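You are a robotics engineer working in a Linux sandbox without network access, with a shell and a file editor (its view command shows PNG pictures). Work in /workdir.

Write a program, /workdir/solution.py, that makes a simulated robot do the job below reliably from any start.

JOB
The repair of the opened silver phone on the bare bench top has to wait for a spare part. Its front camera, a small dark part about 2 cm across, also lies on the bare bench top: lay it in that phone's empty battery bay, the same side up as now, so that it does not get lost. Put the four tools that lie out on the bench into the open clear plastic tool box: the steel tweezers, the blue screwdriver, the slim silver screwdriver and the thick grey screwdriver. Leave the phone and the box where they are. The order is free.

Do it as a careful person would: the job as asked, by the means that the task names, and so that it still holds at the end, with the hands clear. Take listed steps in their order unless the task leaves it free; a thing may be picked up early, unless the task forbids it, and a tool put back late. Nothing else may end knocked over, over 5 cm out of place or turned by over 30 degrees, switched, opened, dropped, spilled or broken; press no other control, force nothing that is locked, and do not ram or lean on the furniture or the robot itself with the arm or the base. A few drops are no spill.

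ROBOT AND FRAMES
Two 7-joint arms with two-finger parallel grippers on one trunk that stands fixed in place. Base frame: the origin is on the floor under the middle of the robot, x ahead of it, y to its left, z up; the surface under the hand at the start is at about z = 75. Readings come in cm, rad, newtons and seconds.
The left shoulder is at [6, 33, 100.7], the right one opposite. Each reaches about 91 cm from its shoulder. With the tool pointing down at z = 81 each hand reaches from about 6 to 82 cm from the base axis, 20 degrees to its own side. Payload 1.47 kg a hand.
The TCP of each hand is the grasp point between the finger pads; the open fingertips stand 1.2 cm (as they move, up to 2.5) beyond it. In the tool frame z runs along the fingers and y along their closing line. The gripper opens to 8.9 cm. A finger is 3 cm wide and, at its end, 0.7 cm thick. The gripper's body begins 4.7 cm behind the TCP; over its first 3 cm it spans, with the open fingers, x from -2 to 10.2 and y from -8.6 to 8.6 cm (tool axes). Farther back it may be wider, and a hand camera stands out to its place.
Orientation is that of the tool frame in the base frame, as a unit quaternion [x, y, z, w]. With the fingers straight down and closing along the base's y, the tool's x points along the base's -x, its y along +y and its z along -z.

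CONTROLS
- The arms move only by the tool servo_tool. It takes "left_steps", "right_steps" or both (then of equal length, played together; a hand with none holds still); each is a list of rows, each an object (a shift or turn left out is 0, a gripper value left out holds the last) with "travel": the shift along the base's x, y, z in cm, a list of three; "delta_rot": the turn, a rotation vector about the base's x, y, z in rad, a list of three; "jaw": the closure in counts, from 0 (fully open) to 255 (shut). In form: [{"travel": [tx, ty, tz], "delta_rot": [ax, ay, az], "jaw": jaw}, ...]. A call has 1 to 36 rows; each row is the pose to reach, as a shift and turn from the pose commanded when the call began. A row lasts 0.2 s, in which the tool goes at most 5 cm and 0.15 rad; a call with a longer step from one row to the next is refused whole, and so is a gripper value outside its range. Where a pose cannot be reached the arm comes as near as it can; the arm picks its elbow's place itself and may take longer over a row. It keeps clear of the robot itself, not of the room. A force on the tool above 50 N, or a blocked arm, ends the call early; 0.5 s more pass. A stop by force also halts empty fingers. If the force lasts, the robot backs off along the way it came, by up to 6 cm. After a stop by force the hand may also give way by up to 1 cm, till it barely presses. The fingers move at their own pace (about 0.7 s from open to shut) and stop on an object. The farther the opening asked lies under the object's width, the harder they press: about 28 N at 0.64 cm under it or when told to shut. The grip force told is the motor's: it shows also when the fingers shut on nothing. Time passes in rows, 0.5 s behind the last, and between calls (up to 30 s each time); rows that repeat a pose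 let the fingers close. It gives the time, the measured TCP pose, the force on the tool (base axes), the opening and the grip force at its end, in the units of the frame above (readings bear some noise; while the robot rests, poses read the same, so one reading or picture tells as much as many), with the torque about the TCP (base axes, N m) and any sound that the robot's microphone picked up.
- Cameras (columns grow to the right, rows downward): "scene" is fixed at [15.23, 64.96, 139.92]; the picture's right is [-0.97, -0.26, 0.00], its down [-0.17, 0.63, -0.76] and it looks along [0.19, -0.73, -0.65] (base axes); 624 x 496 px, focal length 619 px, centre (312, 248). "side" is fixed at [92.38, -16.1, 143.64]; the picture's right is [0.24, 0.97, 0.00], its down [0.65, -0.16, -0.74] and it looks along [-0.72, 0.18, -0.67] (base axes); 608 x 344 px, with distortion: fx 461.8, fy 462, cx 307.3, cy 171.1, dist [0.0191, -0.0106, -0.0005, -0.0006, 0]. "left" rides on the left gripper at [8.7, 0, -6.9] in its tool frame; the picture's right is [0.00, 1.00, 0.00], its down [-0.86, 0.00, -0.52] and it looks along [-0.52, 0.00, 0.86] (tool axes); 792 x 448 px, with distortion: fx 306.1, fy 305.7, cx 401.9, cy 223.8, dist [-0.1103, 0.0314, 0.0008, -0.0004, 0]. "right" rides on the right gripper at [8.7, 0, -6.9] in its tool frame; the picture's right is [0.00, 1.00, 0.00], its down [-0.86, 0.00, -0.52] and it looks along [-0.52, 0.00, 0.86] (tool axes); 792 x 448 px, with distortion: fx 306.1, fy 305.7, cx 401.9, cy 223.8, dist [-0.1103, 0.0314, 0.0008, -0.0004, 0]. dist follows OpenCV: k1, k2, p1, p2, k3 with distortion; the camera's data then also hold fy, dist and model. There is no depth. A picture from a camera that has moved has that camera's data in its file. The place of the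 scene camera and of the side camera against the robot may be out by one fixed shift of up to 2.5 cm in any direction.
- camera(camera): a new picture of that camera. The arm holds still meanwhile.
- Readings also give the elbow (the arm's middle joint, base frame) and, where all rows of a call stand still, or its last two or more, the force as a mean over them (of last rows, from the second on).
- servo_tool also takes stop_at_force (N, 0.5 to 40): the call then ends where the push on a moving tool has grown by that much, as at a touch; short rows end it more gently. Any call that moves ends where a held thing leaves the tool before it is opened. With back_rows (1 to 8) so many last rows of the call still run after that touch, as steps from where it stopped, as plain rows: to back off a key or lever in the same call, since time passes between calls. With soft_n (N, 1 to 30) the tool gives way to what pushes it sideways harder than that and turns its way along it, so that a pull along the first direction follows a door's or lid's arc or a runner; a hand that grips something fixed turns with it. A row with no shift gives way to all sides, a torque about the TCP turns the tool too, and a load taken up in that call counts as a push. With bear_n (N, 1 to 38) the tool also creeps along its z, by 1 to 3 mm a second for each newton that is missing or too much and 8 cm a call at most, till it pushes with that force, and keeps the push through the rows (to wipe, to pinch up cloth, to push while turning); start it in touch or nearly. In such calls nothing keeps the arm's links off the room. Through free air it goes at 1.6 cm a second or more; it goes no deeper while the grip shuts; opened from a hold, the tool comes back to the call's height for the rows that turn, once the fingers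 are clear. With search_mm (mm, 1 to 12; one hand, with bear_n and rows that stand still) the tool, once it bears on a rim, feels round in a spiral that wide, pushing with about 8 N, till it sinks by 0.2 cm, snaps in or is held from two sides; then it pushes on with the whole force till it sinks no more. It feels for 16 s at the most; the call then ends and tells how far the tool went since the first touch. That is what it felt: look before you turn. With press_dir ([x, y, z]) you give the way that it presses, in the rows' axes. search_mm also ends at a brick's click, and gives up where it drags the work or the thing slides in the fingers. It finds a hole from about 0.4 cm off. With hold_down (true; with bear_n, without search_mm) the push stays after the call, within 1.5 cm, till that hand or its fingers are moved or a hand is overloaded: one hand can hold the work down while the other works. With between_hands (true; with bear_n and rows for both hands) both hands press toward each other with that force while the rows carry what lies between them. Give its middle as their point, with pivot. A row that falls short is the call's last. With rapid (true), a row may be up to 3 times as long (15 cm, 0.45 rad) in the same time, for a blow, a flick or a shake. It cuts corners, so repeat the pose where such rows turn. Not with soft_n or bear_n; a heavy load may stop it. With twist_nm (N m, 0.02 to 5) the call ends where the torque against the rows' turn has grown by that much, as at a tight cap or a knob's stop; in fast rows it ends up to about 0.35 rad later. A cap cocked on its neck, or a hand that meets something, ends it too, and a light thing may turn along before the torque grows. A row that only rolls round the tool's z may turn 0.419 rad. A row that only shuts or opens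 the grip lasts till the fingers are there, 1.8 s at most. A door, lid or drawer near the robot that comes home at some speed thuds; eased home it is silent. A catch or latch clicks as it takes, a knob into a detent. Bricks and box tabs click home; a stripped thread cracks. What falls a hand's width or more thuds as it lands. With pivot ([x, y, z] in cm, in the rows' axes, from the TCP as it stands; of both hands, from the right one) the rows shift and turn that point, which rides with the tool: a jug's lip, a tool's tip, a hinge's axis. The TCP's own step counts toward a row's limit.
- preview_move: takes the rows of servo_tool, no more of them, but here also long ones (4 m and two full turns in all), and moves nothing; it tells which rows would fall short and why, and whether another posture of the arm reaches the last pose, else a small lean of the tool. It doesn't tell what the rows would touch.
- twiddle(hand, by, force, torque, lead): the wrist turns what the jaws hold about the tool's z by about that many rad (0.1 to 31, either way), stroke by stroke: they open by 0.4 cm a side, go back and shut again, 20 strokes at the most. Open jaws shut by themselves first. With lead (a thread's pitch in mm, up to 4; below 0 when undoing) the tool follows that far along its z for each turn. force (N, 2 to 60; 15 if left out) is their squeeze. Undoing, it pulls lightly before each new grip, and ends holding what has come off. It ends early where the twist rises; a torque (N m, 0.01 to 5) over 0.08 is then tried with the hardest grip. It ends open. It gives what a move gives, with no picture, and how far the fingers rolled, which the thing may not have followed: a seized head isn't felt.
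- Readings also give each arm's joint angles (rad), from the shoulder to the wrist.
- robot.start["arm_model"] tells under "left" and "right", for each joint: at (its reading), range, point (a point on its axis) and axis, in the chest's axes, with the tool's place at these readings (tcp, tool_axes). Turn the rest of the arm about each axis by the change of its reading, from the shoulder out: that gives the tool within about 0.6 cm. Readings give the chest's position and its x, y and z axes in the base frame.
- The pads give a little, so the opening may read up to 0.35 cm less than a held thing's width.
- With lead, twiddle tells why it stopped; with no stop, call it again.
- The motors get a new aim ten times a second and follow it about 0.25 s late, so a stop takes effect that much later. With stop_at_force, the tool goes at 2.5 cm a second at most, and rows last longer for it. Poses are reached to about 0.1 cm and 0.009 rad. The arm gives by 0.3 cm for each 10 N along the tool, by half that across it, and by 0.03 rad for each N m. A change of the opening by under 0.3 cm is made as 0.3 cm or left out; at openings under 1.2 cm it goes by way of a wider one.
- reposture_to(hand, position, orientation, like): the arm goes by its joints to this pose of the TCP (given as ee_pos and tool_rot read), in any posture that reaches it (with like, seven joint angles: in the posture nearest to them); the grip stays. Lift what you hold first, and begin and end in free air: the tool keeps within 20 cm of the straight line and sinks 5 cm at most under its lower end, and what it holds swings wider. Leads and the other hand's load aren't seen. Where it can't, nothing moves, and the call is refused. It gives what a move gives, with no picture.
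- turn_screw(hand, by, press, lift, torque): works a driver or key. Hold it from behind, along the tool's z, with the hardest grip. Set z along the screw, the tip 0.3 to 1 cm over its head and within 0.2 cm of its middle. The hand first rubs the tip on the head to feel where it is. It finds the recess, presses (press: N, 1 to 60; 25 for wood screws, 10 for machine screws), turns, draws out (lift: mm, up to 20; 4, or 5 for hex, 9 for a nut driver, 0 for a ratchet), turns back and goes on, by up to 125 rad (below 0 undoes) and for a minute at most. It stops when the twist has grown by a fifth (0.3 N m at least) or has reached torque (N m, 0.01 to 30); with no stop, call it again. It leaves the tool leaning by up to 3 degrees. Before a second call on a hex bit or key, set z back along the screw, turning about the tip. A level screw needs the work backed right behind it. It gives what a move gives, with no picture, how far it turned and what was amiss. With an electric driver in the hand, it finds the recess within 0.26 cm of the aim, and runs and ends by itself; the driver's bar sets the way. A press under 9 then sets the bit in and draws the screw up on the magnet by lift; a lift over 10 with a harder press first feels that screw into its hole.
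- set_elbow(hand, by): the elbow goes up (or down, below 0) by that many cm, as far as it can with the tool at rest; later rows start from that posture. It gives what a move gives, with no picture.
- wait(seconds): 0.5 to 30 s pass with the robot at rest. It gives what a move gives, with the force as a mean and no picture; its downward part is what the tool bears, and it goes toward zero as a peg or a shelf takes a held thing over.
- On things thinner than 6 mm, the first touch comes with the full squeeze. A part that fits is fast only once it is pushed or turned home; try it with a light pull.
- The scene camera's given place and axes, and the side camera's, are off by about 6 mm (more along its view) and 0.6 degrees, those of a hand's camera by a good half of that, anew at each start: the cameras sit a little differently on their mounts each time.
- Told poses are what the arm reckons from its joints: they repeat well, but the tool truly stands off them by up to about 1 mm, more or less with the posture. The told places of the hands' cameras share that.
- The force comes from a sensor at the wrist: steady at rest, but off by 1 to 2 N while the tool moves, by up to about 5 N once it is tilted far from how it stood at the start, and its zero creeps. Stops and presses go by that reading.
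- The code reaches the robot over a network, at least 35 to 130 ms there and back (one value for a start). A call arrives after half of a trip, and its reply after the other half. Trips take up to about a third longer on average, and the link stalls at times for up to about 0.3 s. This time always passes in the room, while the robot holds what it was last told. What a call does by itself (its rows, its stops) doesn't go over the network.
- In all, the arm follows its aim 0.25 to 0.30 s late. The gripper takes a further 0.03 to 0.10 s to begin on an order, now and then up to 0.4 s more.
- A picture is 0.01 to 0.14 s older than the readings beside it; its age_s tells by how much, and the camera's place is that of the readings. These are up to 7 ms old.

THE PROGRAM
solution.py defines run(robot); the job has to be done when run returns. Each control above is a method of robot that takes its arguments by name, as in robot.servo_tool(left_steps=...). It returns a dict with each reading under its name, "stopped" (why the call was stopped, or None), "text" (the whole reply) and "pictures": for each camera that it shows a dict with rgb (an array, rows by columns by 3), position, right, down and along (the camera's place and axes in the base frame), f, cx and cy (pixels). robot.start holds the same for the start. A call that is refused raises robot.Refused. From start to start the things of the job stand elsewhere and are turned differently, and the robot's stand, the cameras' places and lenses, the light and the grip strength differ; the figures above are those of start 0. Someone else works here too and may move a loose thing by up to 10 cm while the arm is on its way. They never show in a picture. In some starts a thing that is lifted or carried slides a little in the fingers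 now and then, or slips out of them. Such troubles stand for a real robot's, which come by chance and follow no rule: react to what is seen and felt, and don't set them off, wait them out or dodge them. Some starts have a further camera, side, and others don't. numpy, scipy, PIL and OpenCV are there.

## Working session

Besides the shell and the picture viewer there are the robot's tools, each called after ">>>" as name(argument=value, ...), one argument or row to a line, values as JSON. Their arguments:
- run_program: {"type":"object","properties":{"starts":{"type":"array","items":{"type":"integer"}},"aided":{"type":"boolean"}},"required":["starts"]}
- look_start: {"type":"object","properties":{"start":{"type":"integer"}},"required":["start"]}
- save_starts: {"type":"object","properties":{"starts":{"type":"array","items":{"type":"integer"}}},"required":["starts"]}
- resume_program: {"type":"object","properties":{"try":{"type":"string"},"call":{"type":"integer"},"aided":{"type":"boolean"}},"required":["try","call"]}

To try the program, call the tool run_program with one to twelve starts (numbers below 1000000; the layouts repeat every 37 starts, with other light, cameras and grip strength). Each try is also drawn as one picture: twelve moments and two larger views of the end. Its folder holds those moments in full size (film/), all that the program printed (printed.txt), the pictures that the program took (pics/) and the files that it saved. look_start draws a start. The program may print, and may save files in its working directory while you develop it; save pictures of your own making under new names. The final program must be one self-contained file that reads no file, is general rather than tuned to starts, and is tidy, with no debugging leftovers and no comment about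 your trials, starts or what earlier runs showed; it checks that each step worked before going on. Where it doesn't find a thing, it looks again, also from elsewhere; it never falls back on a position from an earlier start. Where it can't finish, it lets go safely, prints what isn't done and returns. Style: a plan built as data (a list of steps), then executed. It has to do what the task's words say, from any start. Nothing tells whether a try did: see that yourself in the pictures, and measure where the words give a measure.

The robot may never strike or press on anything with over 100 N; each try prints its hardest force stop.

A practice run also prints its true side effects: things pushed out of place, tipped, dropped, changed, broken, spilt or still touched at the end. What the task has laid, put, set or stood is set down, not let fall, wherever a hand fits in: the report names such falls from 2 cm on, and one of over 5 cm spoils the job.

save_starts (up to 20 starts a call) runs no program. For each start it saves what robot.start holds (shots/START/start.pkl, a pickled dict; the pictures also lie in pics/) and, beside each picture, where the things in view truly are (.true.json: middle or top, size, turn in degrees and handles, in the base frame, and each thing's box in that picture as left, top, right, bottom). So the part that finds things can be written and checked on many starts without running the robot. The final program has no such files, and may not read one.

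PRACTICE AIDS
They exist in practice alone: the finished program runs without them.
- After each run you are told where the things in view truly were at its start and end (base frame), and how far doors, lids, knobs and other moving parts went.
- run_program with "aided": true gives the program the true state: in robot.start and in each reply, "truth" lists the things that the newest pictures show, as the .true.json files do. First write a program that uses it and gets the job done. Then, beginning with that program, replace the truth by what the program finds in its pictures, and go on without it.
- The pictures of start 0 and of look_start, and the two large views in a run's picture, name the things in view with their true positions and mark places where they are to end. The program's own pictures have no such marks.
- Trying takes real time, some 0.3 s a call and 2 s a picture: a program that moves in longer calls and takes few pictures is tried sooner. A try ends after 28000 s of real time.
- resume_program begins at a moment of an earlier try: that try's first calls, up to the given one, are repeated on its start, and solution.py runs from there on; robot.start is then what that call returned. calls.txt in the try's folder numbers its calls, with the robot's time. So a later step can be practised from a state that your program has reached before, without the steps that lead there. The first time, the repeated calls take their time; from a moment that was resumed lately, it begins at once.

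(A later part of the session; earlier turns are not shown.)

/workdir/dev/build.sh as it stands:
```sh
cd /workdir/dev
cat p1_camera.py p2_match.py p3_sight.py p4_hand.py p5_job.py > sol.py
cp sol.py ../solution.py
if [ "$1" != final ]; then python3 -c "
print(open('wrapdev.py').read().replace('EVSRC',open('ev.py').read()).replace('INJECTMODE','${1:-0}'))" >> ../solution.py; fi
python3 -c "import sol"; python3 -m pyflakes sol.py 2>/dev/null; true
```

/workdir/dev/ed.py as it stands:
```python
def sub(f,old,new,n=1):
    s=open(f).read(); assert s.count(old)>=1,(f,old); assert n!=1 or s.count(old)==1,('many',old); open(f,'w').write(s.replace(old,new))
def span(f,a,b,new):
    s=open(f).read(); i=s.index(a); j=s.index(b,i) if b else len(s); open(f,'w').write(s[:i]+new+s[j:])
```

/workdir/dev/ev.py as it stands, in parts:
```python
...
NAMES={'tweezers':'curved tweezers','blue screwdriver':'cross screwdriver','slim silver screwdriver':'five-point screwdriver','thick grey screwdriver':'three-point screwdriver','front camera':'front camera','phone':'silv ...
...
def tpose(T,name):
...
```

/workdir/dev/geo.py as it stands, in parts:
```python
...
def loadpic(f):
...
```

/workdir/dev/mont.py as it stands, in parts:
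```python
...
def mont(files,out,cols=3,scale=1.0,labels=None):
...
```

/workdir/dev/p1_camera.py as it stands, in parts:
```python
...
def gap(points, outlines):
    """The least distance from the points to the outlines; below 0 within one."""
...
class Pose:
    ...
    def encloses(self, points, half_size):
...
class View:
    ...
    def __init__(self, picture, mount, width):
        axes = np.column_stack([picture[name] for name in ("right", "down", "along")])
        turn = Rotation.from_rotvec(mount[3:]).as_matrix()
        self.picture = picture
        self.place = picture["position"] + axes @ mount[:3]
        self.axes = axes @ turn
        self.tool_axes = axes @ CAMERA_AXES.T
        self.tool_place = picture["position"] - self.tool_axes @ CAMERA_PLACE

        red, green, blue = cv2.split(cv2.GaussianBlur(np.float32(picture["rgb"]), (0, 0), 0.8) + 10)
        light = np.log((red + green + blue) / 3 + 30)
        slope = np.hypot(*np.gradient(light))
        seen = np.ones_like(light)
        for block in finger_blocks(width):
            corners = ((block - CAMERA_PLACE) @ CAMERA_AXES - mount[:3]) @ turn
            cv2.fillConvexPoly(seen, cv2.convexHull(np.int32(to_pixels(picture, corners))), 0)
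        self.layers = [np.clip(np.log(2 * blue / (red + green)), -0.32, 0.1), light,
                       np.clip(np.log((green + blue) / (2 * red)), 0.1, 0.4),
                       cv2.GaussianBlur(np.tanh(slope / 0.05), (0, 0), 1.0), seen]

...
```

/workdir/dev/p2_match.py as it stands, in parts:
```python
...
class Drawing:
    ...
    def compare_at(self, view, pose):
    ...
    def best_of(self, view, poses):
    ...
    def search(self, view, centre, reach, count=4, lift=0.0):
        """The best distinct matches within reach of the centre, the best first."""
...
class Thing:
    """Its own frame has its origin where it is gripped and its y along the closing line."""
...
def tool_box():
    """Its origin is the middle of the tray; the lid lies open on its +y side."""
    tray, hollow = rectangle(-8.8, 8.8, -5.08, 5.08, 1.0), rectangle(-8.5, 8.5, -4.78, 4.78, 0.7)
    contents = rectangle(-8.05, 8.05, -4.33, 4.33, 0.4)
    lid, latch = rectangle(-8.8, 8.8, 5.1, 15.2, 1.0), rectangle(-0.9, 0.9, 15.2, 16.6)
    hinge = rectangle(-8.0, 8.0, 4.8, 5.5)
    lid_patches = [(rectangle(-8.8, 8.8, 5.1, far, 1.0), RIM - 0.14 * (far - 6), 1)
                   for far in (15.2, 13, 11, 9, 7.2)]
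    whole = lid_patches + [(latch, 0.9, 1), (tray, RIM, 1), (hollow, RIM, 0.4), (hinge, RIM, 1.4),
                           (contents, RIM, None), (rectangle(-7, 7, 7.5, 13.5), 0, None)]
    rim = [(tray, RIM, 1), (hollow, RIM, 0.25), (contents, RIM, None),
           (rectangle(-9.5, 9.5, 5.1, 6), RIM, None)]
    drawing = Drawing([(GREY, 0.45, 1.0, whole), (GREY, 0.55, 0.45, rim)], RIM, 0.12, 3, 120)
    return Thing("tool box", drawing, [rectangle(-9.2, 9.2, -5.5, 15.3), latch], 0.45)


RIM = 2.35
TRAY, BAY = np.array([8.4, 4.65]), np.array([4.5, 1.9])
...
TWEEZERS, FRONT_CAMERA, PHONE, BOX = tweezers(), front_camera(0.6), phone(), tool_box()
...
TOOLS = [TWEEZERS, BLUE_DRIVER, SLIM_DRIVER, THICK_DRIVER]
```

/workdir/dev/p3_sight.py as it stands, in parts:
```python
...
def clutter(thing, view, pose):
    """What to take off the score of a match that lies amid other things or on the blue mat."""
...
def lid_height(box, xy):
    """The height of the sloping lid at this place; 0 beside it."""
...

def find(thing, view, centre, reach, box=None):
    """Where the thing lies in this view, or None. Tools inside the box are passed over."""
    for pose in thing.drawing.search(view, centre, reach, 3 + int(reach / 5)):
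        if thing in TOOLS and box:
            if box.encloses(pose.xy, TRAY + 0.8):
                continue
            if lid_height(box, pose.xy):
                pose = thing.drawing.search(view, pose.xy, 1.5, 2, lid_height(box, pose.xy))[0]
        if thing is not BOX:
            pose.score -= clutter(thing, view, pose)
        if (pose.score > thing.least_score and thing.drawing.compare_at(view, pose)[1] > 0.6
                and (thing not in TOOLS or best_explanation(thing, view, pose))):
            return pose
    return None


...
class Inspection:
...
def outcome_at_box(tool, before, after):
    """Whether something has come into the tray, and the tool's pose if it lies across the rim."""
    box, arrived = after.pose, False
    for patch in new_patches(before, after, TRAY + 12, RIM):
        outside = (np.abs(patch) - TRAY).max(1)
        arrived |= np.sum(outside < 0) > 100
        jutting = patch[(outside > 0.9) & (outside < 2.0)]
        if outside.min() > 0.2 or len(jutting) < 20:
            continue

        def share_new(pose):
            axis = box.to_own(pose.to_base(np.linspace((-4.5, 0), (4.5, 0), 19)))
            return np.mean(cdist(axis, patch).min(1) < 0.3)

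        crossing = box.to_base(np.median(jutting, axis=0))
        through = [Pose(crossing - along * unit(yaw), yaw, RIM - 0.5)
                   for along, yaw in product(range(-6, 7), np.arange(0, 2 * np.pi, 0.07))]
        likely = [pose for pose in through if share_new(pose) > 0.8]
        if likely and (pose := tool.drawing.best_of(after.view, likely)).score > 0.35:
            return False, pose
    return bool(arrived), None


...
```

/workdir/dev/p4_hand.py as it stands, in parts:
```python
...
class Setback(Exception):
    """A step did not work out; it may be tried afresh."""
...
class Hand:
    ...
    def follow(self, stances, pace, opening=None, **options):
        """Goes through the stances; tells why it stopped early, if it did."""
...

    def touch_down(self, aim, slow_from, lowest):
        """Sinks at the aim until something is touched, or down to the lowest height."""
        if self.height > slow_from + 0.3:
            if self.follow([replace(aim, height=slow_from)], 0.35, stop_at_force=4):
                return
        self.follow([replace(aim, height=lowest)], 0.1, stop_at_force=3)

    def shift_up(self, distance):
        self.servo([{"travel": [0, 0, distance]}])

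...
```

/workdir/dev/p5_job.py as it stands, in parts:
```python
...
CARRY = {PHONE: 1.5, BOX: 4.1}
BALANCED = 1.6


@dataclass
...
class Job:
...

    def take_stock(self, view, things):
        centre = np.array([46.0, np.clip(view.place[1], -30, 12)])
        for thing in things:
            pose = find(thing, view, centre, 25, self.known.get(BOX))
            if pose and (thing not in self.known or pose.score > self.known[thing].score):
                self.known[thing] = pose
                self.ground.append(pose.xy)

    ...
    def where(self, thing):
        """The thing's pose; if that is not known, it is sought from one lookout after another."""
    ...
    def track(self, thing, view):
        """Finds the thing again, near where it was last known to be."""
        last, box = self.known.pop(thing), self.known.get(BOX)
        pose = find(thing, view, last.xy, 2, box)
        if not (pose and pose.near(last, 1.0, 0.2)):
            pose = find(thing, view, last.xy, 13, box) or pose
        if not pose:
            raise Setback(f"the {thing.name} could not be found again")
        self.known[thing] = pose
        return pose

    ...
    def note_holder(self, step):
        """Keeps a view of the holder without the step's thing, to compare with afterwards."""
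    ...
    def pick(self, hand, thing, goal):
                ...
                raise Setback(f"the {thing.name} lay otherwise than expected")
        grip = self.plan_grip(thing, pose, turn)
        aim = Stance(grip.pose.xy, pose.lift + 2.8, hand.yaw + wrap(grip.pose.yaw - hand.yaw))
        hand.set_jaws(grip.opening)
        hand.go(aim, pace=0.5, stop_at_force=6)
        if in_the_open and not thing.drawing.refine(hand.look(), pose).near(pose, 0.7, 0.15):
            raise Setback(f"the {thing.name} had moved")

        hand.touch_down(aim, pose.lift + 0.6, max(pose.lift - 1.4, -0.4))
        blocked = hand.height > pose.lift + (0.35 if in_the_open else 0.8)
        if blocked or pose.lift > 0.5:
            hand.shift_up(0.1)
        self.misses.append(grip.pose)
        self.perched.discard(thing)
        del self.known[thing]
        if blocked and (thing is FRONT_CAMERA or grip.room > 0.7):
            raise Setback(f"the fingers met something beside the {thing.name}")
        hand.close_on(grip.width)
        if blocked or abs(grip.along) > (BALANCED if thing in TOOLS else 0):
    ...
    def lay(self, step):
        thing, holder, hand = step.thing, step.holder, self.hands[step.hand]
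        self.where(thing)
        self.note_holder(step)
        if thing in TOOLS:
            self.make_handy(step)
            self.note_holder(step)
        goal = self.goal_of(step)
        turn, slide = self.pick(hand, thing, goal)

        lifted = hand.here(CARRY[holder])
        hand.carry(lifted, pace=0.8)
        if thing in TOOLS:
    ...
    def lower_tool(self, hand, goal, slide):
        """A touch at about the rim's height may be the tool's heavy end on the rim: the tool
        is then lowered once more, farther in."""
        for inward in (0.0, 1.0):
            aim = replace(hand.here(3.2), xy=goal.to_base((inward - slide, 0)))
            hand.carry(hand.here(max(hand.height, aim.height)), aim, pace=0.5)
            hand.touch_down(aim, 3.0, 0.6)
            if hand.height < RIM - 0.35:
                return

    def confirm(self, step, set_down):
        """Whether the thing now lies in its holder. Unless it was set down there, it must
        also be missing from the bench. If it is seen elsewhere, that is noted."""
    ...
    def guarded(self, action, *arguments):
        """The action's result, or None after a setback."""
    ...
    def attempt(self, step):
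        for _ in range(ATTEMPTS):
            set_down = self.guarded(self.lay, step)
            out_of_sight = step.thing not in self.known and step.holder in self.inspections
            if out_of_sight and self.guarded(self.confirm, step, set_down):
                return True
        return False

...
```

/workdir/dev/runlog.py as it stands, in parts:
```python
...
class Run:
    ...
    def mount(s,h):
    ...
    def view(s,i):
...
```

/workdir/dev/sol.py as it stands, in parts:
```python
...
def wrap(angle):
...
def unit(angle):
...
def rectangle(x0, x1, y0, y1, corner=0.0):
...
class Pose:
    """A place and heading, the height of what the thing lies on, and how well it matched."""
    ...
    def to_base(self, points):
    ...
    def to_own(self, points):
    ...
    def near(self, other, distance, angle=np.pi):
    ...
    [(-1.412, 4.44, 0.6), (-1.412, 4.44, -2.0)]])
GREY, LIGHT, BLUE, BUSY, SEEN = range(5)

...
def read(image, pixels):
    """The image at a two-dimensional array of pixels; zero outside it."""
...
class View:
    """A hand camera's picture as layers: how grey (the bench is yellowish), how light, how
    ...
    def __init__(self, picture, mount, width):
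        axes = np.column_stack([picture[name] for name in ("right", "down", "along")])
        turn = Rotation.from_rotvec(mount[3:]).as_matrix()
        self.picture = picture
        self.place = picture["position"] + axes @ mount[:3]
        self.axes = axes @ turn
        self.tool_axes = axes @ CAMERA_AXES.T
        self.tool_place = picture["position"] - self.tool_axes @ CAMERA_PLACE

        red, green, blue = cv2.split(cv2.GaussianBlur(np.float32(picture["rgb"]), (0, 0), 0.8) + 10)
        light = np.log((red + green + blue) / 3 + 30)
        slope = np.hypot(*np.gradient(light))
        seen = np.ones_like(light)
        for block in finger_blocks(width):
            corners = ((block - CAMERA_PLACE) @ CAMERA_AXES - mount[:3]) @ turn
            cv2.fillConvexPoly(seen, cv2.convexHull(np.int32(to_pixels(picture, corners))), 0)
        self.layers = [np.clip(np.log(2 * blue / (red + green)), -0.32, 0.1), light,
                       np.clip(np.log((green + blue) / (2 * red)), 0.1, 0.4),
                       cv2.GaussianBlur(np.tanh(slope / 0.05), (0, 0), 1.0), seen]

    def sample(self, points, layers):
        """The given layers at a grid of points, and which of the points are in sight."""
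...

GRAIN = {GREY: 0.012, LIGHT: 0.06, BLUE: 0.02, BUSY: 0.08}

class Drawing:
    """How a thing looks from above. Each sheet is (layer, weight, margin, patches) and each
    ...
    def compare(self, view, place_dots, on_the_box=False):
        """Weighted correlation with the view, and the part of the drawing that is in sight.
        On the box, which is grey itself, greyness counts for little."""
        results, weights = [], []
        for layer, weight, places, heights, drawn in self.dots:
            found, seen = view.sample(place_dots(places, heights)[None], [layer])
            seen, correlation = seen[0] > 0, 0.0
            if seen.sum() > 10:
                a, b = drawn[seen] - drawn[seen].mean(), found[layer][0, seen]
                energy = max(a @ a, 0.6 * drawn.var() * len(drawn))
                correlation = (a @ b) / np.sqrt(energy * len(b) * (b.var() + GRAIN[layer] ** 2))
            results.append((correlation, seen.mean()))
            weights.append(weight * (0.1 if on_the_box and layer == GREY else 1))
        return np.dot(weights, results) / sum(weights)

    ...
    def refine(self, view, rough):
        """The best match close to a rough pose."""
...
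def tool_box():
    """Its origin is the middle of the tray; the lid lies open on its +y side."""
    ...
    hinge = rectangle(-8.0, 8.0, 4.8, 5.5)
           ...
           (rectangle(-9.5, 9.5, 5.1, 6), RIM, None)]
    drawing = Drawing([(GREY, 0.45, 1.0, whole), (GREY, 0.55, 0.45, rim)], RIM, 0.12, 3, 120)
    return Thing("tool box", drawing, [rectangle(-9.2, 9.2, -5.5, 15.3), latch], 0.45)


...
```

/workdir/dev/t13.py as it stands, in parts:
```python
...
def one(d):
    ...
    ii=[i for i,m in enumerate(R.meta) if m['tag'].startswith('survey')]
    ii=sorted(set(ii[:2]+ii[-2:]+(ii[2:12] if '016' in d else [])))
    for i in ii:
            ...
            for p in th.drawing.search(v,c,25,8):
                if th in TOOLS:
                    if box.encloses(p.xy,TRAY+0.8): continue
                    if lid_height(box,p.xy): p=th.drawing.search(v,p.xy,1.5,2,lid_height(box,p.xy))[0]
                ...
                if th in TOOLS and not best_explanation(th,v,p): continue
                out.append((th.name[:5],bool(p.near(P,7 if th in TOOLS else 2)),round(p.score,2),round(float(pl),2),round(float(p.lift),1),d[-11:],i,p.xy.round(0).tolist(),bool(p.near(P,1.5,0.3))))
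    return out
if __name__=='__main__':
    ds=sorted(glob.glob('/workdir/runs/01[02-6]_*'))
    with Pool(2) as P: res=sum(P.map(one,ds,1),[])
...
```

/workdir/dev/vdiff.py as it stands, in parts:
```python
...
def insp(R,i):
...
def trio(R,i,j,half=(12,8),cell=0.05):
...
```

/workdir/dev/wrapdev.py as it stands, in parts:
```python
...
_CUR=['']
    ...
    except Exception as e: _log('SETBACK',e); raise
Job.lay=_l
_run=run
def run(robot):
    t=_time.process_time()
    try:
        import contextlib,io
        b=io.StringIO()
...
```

```bash
cd /workdir/dev && cat > t14.py <<'E'
import sys,glob,pickle,cv2,re
cv2.setNumThreads(1)
from vdiff import *
from multiprocessing import Pool
def cases(d):
    L=open(d+'/dev.txt').read().splitlines(); before=None; out=[]; seen=set()
    for k,l in enumerate(L):
        m=re.match(r'  pic (\d+) inspect:(.*)',l)
        if not m or m[2]=='front camera': continue
        nx=[x for x in L[k+1:k+5]]; i=int(m[1])
        c=[x for x in nx if x.startswith('CONFIRM')]
        if not c: before=i; continue
        key=(m[2],c[0][14:])
        if key not in seen: out.append((before,i,m[2])); seen.add(key)
        if 'True' in c[0]: before=i
    return out
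def one(d):
    out=[]; R=Run(d)
    for a,b,nm in cases(d):
        th=[t for t in TOOLS if t.name==nm][0]; T=R.meta[b]['T']; box=Pose(*tpose(T,'tool box')); P=Pose(*tpose(T,nm)); z=T[NAMES[nm]]['centre'][2]
        o=(np.abs(box.to_own(P.to_base(np.linspace((-5,0),(6,0),12))))-TRAY).max(1)
        cls='in' if o.max()<0.3 else 'out' if o.min()>0.2 else 'cross'
        arr,p=outcome_at_box(th,insp(R,a),insp(R,b)); got='cross' if p else 'in' if arr else 'out'
        out.append((cls,got,d.split('/')[-1],a,b,nm[:5],box.to_own(P.xy).round(1).tolist(),round(np.degrees(wrap(P.yaw-box.yaw))),z,p and (round(float(p.score),2),P.to_own(p.xy).round(1).tolist(),round(np.degrees(wrap(p.yaw-P.yaw))))))
    return out
if __name__=='__main__':
    ds=sorted(sum((glob.glob(f'/workdir/runs/{a}*') for a in sys.argv[1:]),[]))
    with Pool(2) as P: res=sum(P.map(one,ds,1),[])
    import collections; print(collections.Counter(r[:2] for r in res))
    for r in res:
        if r[0]!=r[1] or r[0]=='cross': print(*r)
E
python3 - <<'E'
from ed import *
span('p3_sight.py','        def share_new(pose):','    return bool(arrived)','''        def crosses(pose):
            axis = box.to_own(pose.to_base(np.linspace((-4.5, 0), (5.5, 0), 21)))
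            return (np.any((np.abs(axis) - TRAY).max(1) < -0.3)
                    and np.mean(cdist(axis, patch).min(1) < 0.3) > 0.75)

        crossing = box.to_base(np.median(jutting, axis=0))
        through = [Pose(crossing - along * unit(yaw), yaw, RIM - 0.5)
                   for along, yaw in product(range(-6, 7), np.arange(0, 2 * np.pi, 0.07))]
        if likely := list(filter(crosses, through)):
            pose = tool.drawing.best_of(after.view, likely)
            if pose.score > 0.35 and crosses(pose):
                return False, pose
''')
E
bash build.sh; export OMP_NUM_THREADS=1 OPENBLAS_NUM_THREADS=1; time python3 t14.py 012 013 014 015 016 017; python3 - <<'E'
from vdiff import *
R=Run('017_start0'); ims=trio(R,73,77,(12,12),0.06)+trio(R,90,94,(12,12),0.06); mont(ims,'/workdir/pics/m.png',3,1.0)
E
```

```text
Counter({('out', 'out'): 51, ('in', 'in'): 48, ('in', 'out'): 3, ('cross', 'out'): 2, ('out', 'in'): 1})
in out 013_start26 22 48 tweez [-0.2, 1.2] 176 76.3 None
in out 016_start0 86 148 slim  [1.2, -3.2] 173 76.3 None
cross out 017_start0 90 94 slim  [0.2, -5.7] 61 78.1 None
cross out 017_start0 90 275 slim  [0.3, -6.5] 54 77.8 None
out in 017_start20 11 18 tweez [2.4, -6.0] -177 75.1 None
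in out 017_start20 84 118 tweez [1.9, 1.6] -162 75.1 None
real	0m31.313s
user	0m51.967s
sys	0m1.882s
```

View /workdir/pics/m.png

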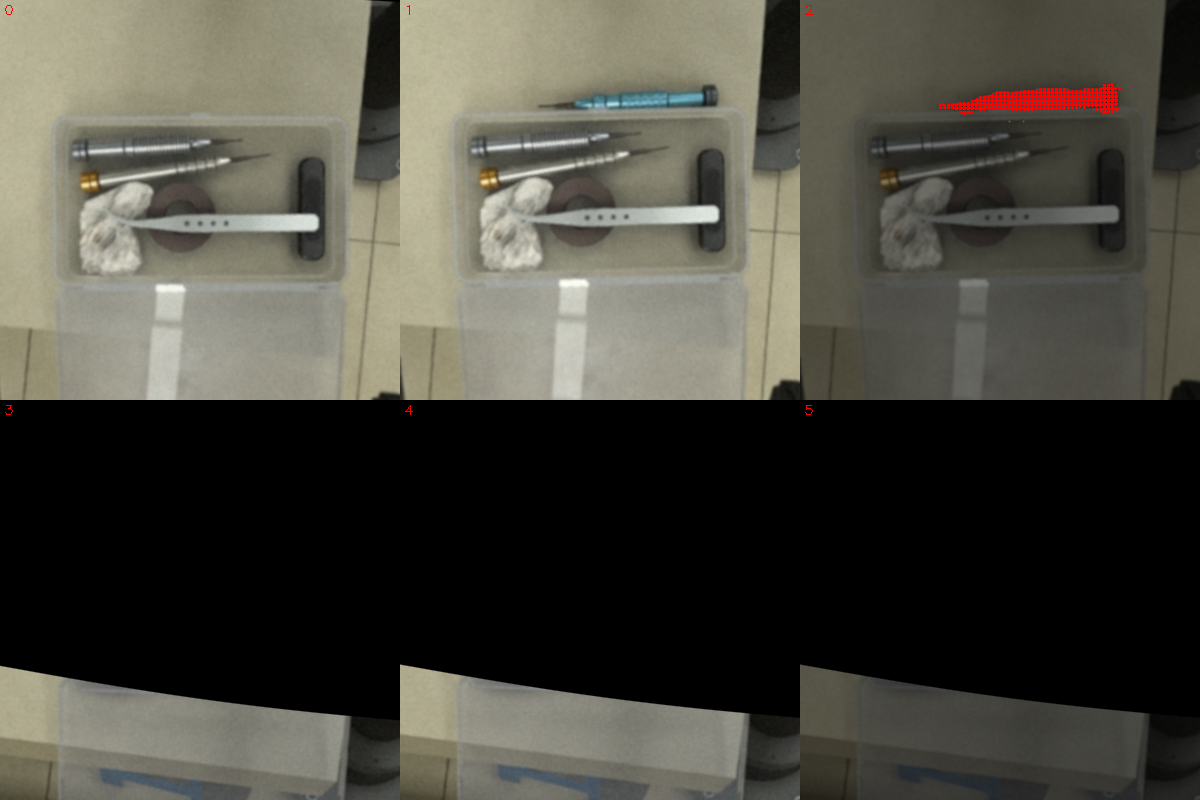

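```bash
cd /workdir/dev && grep -h "find tool box" ../runs/017_start0/dev.txt | sed -n '5,11p' | cut -c1-90; cat > t15.py <<'E'
import sys,glob,pickle,cv2,re
cv2.setNumThreads(1)
from vdiff import *
from t14 import cases
from multiprocessing import Pool
def one(d):
    out=[]; R=Run(d)
    for i in sorted({0}|{c[1] for c in cases(d)}):
        T=R.meta[i]['T']; box=Pose(*tpose(T,'tool box')); v=R.view(i)
        if BOX.drawing.compare_at(v,box)[1]<0.75: continue
        ps=BOX.drawing.search(v,box.xy,15,6)
        good=[p for p in ps if p.near(box,0.6,0.06)]; bad=[p for p in ps if not p.near(box,0.6,0.06)]
        g=good[0].score if good else 0; b=bad[0]
        out.append((round(float(g-b.score),2),round(float(g),2),d.split('/')[-1],i,box.to_own(b.xy).round(1).tolist(),round(np.degrees(wrap(b.yaw-box.yaw))),round(float(np.linalg.norm(good[0].xy-box.xy)),2) if good else None))
    return out
if __name__=='__main__':
    ds=sorted(sum((glob.glob(f'/workdir/runs/{a}*') for a in sys.argv[1:]),[]))
    with Pool(2) as P: res=sum(P.map(one,ds,1),[])
    print(len(res),'score',np.percentile([r[1] for r in res],[2,10,50]),'margin',np.percentile([r[0] for r in res],[2,10,50]),'err',np.percentile([r[-1] for r in res if r[-1]],[50,90]))
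    for r in sorted(res,key=lambda r:r[0])[:7]: print(*r)
E
export OMP_NUM_THREADS=1 OPENBLAS_NUM_THREADS=1; time python3 t15.py 014 015 016 017
```

```text
  find tool box 2 (35.86,-30.49,175) l=0.0 s=0.82  err(-0.04,-0.12,0.5)
  find tool box 2 None  TRUE (35.80,-30.60,174) l=0.0 s=0.00
  find tool box 13 (36.28,-26.55,174) l=0.0 s=0.46  err(-0.05,-4.08,-0.4)
  find tool box 25 (34.00,-49.75,-6) l=0.0 s=0.47  err(-0.21,19.23,-180.0)
  find tool box 25 (55.12,3.93,-88) l=0.0 s=0.47  err(-15.61,-36.36,97.9)
  find tool box 2 (33.99,-50.67,-5) l=0.0 s=0.52  err(-0.30,20.15,-179.3)
  find tool box 2 (33.83,-50.65,-6) l=0.0 s=0.51  err(-0.14,20.14,-179.5)
95 score [0.5788 0.74   0.82  ] margin [0.0488 0.264  0.41  ] err [0.1  0.19]
-0.46 0.0 015_start0 149 [-0.0, -3.1] 0 None
0.04 0.57 014_start26 26 [-0.8, 13.6] 90 0.1
0.05 0.58 014_start26 16 [-0.9, 13.7] 90 0.05
0.05 0.58 014_start26 21 [-0.8, 13.7] 90 0.11
0.06 0.59 014_start26 34 [-0.7, 13.6] 90 0.18
0.2 0.62 017_start20 18 [1.1, 16.9] 173 0.21
0.21 0.62 017_start20 15 [0.3, 16.5] 178 0.16
real	2m44.779s
user	4m59.990s
sys	0m2.179s
```

```bash
cd /workdir/dev && cat > t16.py <<'E'
import sys,cv2
cv2.setNumThreads(1)
from vdiff import *
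from multiprocessing import Pool
src=open('sol.py').read()
H=[('015_start0',149),('014_start26',26),('014_start26',0),('014_start26',34),('017_start20',18),('017_start0',77),('013_start2',0),('012_start16',0),('016_start15',0)]
def variant(k):
    s=src
    if 'A' in k:
        s=s.replace("Drawing([(GREY, 0.45, 1.0, whole), (GREY, 0.55, 0.45, rim)]","Drawing([(GREY, 0.35, 1.0, whole), (GREY, 0.4, 0.45, rim), (BUSY, 0.25, 0, [(contents, 1.0, 1), (rectangle(-7.5, 7.5, 7, 14), 1.0, 0)])]")
    if 'B' in k:
        s=s.replace("                energy = max(","                b = np.minimum(b, np.quantile(b, 1 - 0.6 * np.mean(a > 0))) if layer == GREY else b\n                energy = max(")
    if 'C' in k:
        s=s.replace("np.clip(np.log(2 * blue / (red + green)), -0.32, 0.1)","np.clip(np.log(np.minimum(2 * blue / (red + green), 1.1 * red / green)), -0.32, 0.05)")
    if 'D' in k:
        s=s.replace("GREY, LIGHT, BLUE, BUSY, SEEN = range(5)","GREY, LIGHT, BLUE, BUSY, SEEN, RIDGE = range(6)").replace("GRAIN = {","GRAIN = {RIDGE: 0.1, ").replace("0.45, rim)","0.45, rim)#").replace("(GREY, 0.4, 0.45, rim)#","(RIDGE, 0.4, 0.45, rim)").replace("(GREY, 0.55, 0.45, rim)#","(RIDGE, 0.55, 0.45, rim)")
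        s=s.replace("1.0), seen]\n","1.0), seen]\n        g = self.layers[GREY]; self.layers.append(np.tanh((g - cv2.morphologyEx(g, cv2.MORPH_OPEN, np.ones((11, 11)))) / 0.08))\n")
    import types; m=types.ModuleType('m'+k); sys.modules['m'+k]=m; exec(s,m.__dict__); return m
def one(k):
    m=variant(k); out=[]
    from geo import loadpic
    for d,i in H:
        R=Run(d); box=m.Pose(*tpose(R.meta[i]['T'],'tool box')); v=m.View(loadpic(R.files[i]),R.mount('right'),8.88)
        ps=m.BOX.drawing.search(v,box.xy,15,6)
        good=[p for p in ps if p.near(box,0.6,0.06)]; b=[p for p in ps if not p.near(box,0.6,0.06)][0]
        g=good[0] if good else m.BOX.drawing.refine(v,box)
        out.append('%.2f%s/%.2f e%.1f'%(g.score,'' if good else '!',b.score,np.linalg.norm(g.xy-box.xy)))
    return k+' '+' | '.join(out)
if __name__=='__main__':
    with Pool(2) as P: print('\n'.join(P.map(one,sys.argv[1:],1)))
E
export OMP_NUM_THREADS=1 OPENBLAS_NUM_THREADS=1; time python3 t16.py _ A B AB AC ABC AD ABD
```

```text
_ 0.54!/0.46 e0.2 | 0.57/0.54 e0.1 | 0.73/0.43 e0.1 | 0.59/0.54 e0.2 | 0.62/0.42 e0.2 | 0.42!/0.46 e0.2 | 0.86/0.48 e0.2 | 0.84/0.43 e0.1 | 0.86/0.42 e0.0
A 0.57!/0.47 e0.2 | 0.60/0.38 e0.1 | 0.67/0.46 e0.1 | 0.64/0.38 e0.2 | 0.61/0.39 e0.2 | 0.48!/0.44 e0.2 | 0.79/0.40 e0.2 | 0.79/0.40 e0.1 | 0.80/0.47 e0.0
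B 0.65!/0.42 e0.2 | 0.69/0.47 e0.1 | 0.77/0.35 e0.2 | 0.71/0.47 e0.2 | 0.72/0.42 e0.2 | 0.67!/0.42 e0.1 | 0.82/0.40 e0.2 | 0.79/0.37 e0.1 | 0.83/0.40 e0.0
AB 0.65!/0.44 e0.2 | 0.69/0.34 e0.1 | 0.70/0.46 e0.2 | 0.72/0.42 e0.2 | 0.69/0.39 e0.2 | 0.66!/0.40 e0.1 | 0.76/0.35 e0.2 | 0.76/0.40 e0.1 | 0.78/0.37 e0.0
AC 0.57/0.34 e0.2 | 0.63/0.40 e0.1 | 0.67/0.46 e0.1 | 0.67/0.38 e0.2 | 0.61/0.39 e0.2 | 0.71/0.36 e0.1 | 0.79/0.46 e0.2 | 0.79/0.40 e0.1 | 0.80/0.47 e0.0
ABC 0.65/0.46 e0.2 | 0.69/0.40 e0.1 | 0.70/0.46 e0.2 | 0.72/0.34 e0.2 | 0.69/0.38 e0.2 | 0.69/0.35 e0.1 | 0.76/0.32 e0.2 | 0.76/0.40 e0.1 | 0.78/0.37 e0.0
AD 0.57/0.30 e0.1 | 0.62/0.40 e0.1 | 0.63/0.39 e0.1 | 0.65/0.41 e0.2 | 0.59!/0.49 e0.2 | 0.51/0.38 e0.1 | 0.72/0.34 e0.2 | 0.73/0.57 e0.1 | 0.70/0.45 e0.0
ABD 0.60/0.30 e0.1 | 0.65/0.45 e0.1 | 0.64/0.45 e0.1 | 0.68/0.46 e0.2 | 0.61!/0.51 e0.2 | 0.59/0.34 e0.0 | 0.71/0.34 e0.2 | 0.72/0.38 e0.1 | 0.70/0.32 e0.0
real	3m1.337s
user	5m27.194s
sys	0m1.801s
```

```bash
cd /workdir/dev && python3 - <<'E'
from ed import *
sub('p2_match.py',"""    drawing = Drawing([(GREY, 0.45, 1.0, whole), (GREY, 0.55, 0.45, rim)], RIM, 0.12, 3, 120)
    return Thing("tool box", drawing, [rectangle(-9.2, 9.2, -5.5, 15.3), latch], 0.45)""","""    sheets = [(GREY, 0.35, 1.0, whole), (GREY, 0.45, 0.45, rim),
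              (BUSY, 0.2, 0, [(contents, 1.0, 1), (rectangle(-7.5, 7.5, 7, 14), 1.0, 0)])]
    footprint = [rectangle(-9.2, 9.2, -5.5, 15.3), latch]
    return Thing("tool box", Drawing(sheets, RIM, 0.12, 3, 120), footprint, 0.52)""")
sub('p2_match.py',"""                energy = max(""","""                if layer == GREY:  # so that a much greyer neighbour does not swamp the thing
                    b = np.minimum(b, np.sort(b)[-1 - int(0.6 * np.sum(a > 0))])
                energy = max(""")
sub('p1_camera.py',"""        self.layers = [np.clip(np.log(2 * blue / (red + green)), -0.32, 0.1), light,""","""        grey = np.log(np.minimum(2 * blue / (red + green), 1.1 * red / green))
        self.layers = [np.clip(grey, -0.32, 0.1), light,""")
# holder-aware find
span('p3_sight.py','def find(','        if thing is not BOX:','''def find(thing, view, centre, reach, holder=None):
    """Where the thing lies in this view, or None. What is inside its holder is passed over."""
    for pose in thing.drawing.search(view, centre, reach, 3 + int(reach / 5)):
        if holder and thing is FRONT_CAMERA and gap([holder.to_own(pose.xy)], PHONE.outlines) < 0.3:
            continue
        if holder and thing in TOOLS:
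            if holder.encloses(pose.xy, TRAY + 0.8):
                continue
            if lift := lid_height(holder, pose.xy):
                pose = thing.drawing.search(view, pose.xy, 1.5, 2, lift)[0]
''')
sub('p5_job.py','''    def take_stock(self''','''    def find(self, thing, view, centre, reach):
        return find(thing, view, centre, reach, self.known.get(BOX if thing in TOOLS else PHONE))

    def take_stock(self''')
sub('p5_job.py','find(thing, view, centre, 25, self.known.get(BOX))','self.find(thing, view, centre, 25)')
sub('p5_job.py','last, box = self.known.pop(thing), self.known.get(BOX)','last = self.known.pop(thing)')
sub('p5_job.py','find(thing, view, last.xy, 2, box)','self.find(thing, view, last.xy, 2)')
sub('p5_job.py','find(thing, view, last.xy, 13, box)','self.find(thing, view, last.xy, 13)')
E
bash build.sh; python3 - <<'E'
s=open('t13.py').read()
s=s.replace("01[02-6]_*'))","01[2-7]_*'))").replace("ii[2:12] if '016' in d","ii[2:12:2] if '016' in d").replace("round(p.score,2),round(float(pl),2)","round(p.score-clutter(th,v,p),2),round(float(pl),2)")
s=s.replace("                if th in TOOLS:\n","                if th is FRONT_CAMERA and gap([Pose(*tpose(T,'phone')).to_own(p.xy)],PHONE.outlines)<0.3: continue\n                if th in TOOLS:\n")
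s+='''    for n in ('tweez','blue ','slim ','thick','front'):
        print(n,'true',[(float(r[2]),r[3],r[4]) for r in sorted((r for r in res if r[0]==n and r[-1]),key=lambda r:r[2])[:5]],np.percentile([r[2] for r in res if r[0]==n and r[-1]],[20,50]))
        for r in sorted((r for r in res if r[0]==n and not r[1]),key=lambda r:-r[2])[:3]: print('    ',float(r[2]),*r[3:-1])
'''
open('t13.py','w').write(s)
E
export OMP_NUM_THREADS=1 OPENBLAS_NUM_THREADS=1; time timeout 570 python3 t13.py
```

```text
tweez true [(0.71, 0.96, 0.0), (0.72, 0.96, 0.0), (0.79, 0.81, 0.0), (0.84, 0.79, 0.0), (0.85, 0.79, 0.0)] [0.85 0.88]
     0.57 0.46 0.0 016_start19 44 [70.0, -49.0]
     0.56 0.4 0.0 016_start19 69 [70.0, -50.0]
     0.52 0.41 0.0 016_start19 58 [70.0, -49.0]
blue  true [(0.36, 0.5, 0.0), (0.72, 0.72, 0.0), (0.72, 0.72, 0.0), (0.75, 0.68, 0.0), (0.76, 0.78, 0.0)] [0.76 0.77]
     0.44 0.76 0.0 /016_start0 10 [58.0, 15.0]
     0.42 0.67 0.0 /015_start0 1 [58.0, 15.0]
     0.42 0.66 0.0 015_start10 1 [59.0, 10.0]
slim  true [(0.61, 0.62, 0.0), (0.67, 0.66, 0.0), (0.72, 0.58, 0.0), (0.72, 0.91, 0.6), (0.72, 0.91, 0.6)] [0.76 0.78]
     0.57 0.96 0.6 /016_start0 184 [35.0, -45.0]
     0.57 0.94 0.6 /016_start0 184 [35.0, -45.0]
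     0.57 0.94 0.6 /017_start0 394 [35.0, -45.0]
thick true [(0.64, 0.62, 0.0), (0.66, 0.53, 0.0), (0.68, 0.78, 0.8), (0.68, 0.78, 0.8), (0.7, 0.85, 0.7)] [0.73 0.76]
     0.57 0.92 0.0 016_start15 1 [48.0, -9.0]
     0.52 0.56 0.0 /017_start0 394 [34.0, -23.0]
     0.5 0.78 0.0 012_start16 1 [31.0, 7.0]
front true [(0.63, 1.0, 0.0), (0.75, 0.57, 0.0), (0.83, 1.0, 0.0), (0.83, 1.0, 0.0), (0.84, 1.0, 0.0)] [0.83 0.88]
     0.66 0.81 0.0 016_start15 10 [48.0, -11.0]
     0.66 0.89 0.0 016_start19 17 [30.0, -11.0]
     0.65 0.81 0.0 016_start15 0 [32.0, -11.0]
real	3m58.428s
user	7m36.496s
sys	0m7.339s
```

```bash
cd /workdir/dev && python3 - <<'E'
from ed import *
sub('p3_sight.py','np.sum(outside < 0) > 100','np.sum(outside < -0.4) > 100')
span('p4_hand.py','    def touch_down','    def shift_up','''    def touch_down(self, aim, slow_from, lowest):
        """Sinks at the aim, down to the lowest height at most; tells whether it touched."""
        if self.height > slow_from + 0.3:
            if self.follow([replace(aim, height=slow_from)], 0.35, stop_at_force=4):
                return True
        return bool(self.follow([replace(aim, height=lowest)], 0.1, stop_at_force=3))

''')
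sub('p5_job.py','''        hand.touch_down(aim, pose.lift + 0.6, max(pose.lift - 1.4, -0.4))
''','''        on_the_box = pose.lift > 0.5
        lowest = LID_EDGE if on_the_box and thing is not TWEEZERS else max(pose.lift - 1.4, -0.4)
        touched = hand.touch_down(aim, pose.lift + 0.6, lowest)
''')
sub('p5_job.py','if blocked or pose.lift > 0.5:','if blocked or (touched and on_the_box):')
sub('p5_job.py','BALANCED = 1.6\n','BALANCED = 1.6\nLID_EDGE = 1.0\n')
sub('p5_job.py','''            if hand.height < RIM - 0.35:
                return
''','''            if hand.height < RIM - 0.35:
                break
        if hand.height > RIM + 0.5:
            raise Setback("something stands out of the tool box")
''')
sub('p5_job.py','''        self.where(thing)
        self.note_holder(step)
''','''        self.note_holder(step)
''')
sub('p5_job.py','''            set_down = self.guarded(self.lay, step)
''','''            if not self.guarded(self.where, step.thing):
                break
            set_down = self.guarded(self.lay, step)
''')
sub('wrapdev.py',"Job.lay=_l\n","Job.lay=_l\n_att=Job.attempt\ndef _a(s,step):\n    _CUR[0]=step.thing.name; return _att(s,step)\nJob.attempt=_a\n")
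E
bash build.sh
```

```text
(no output)
```

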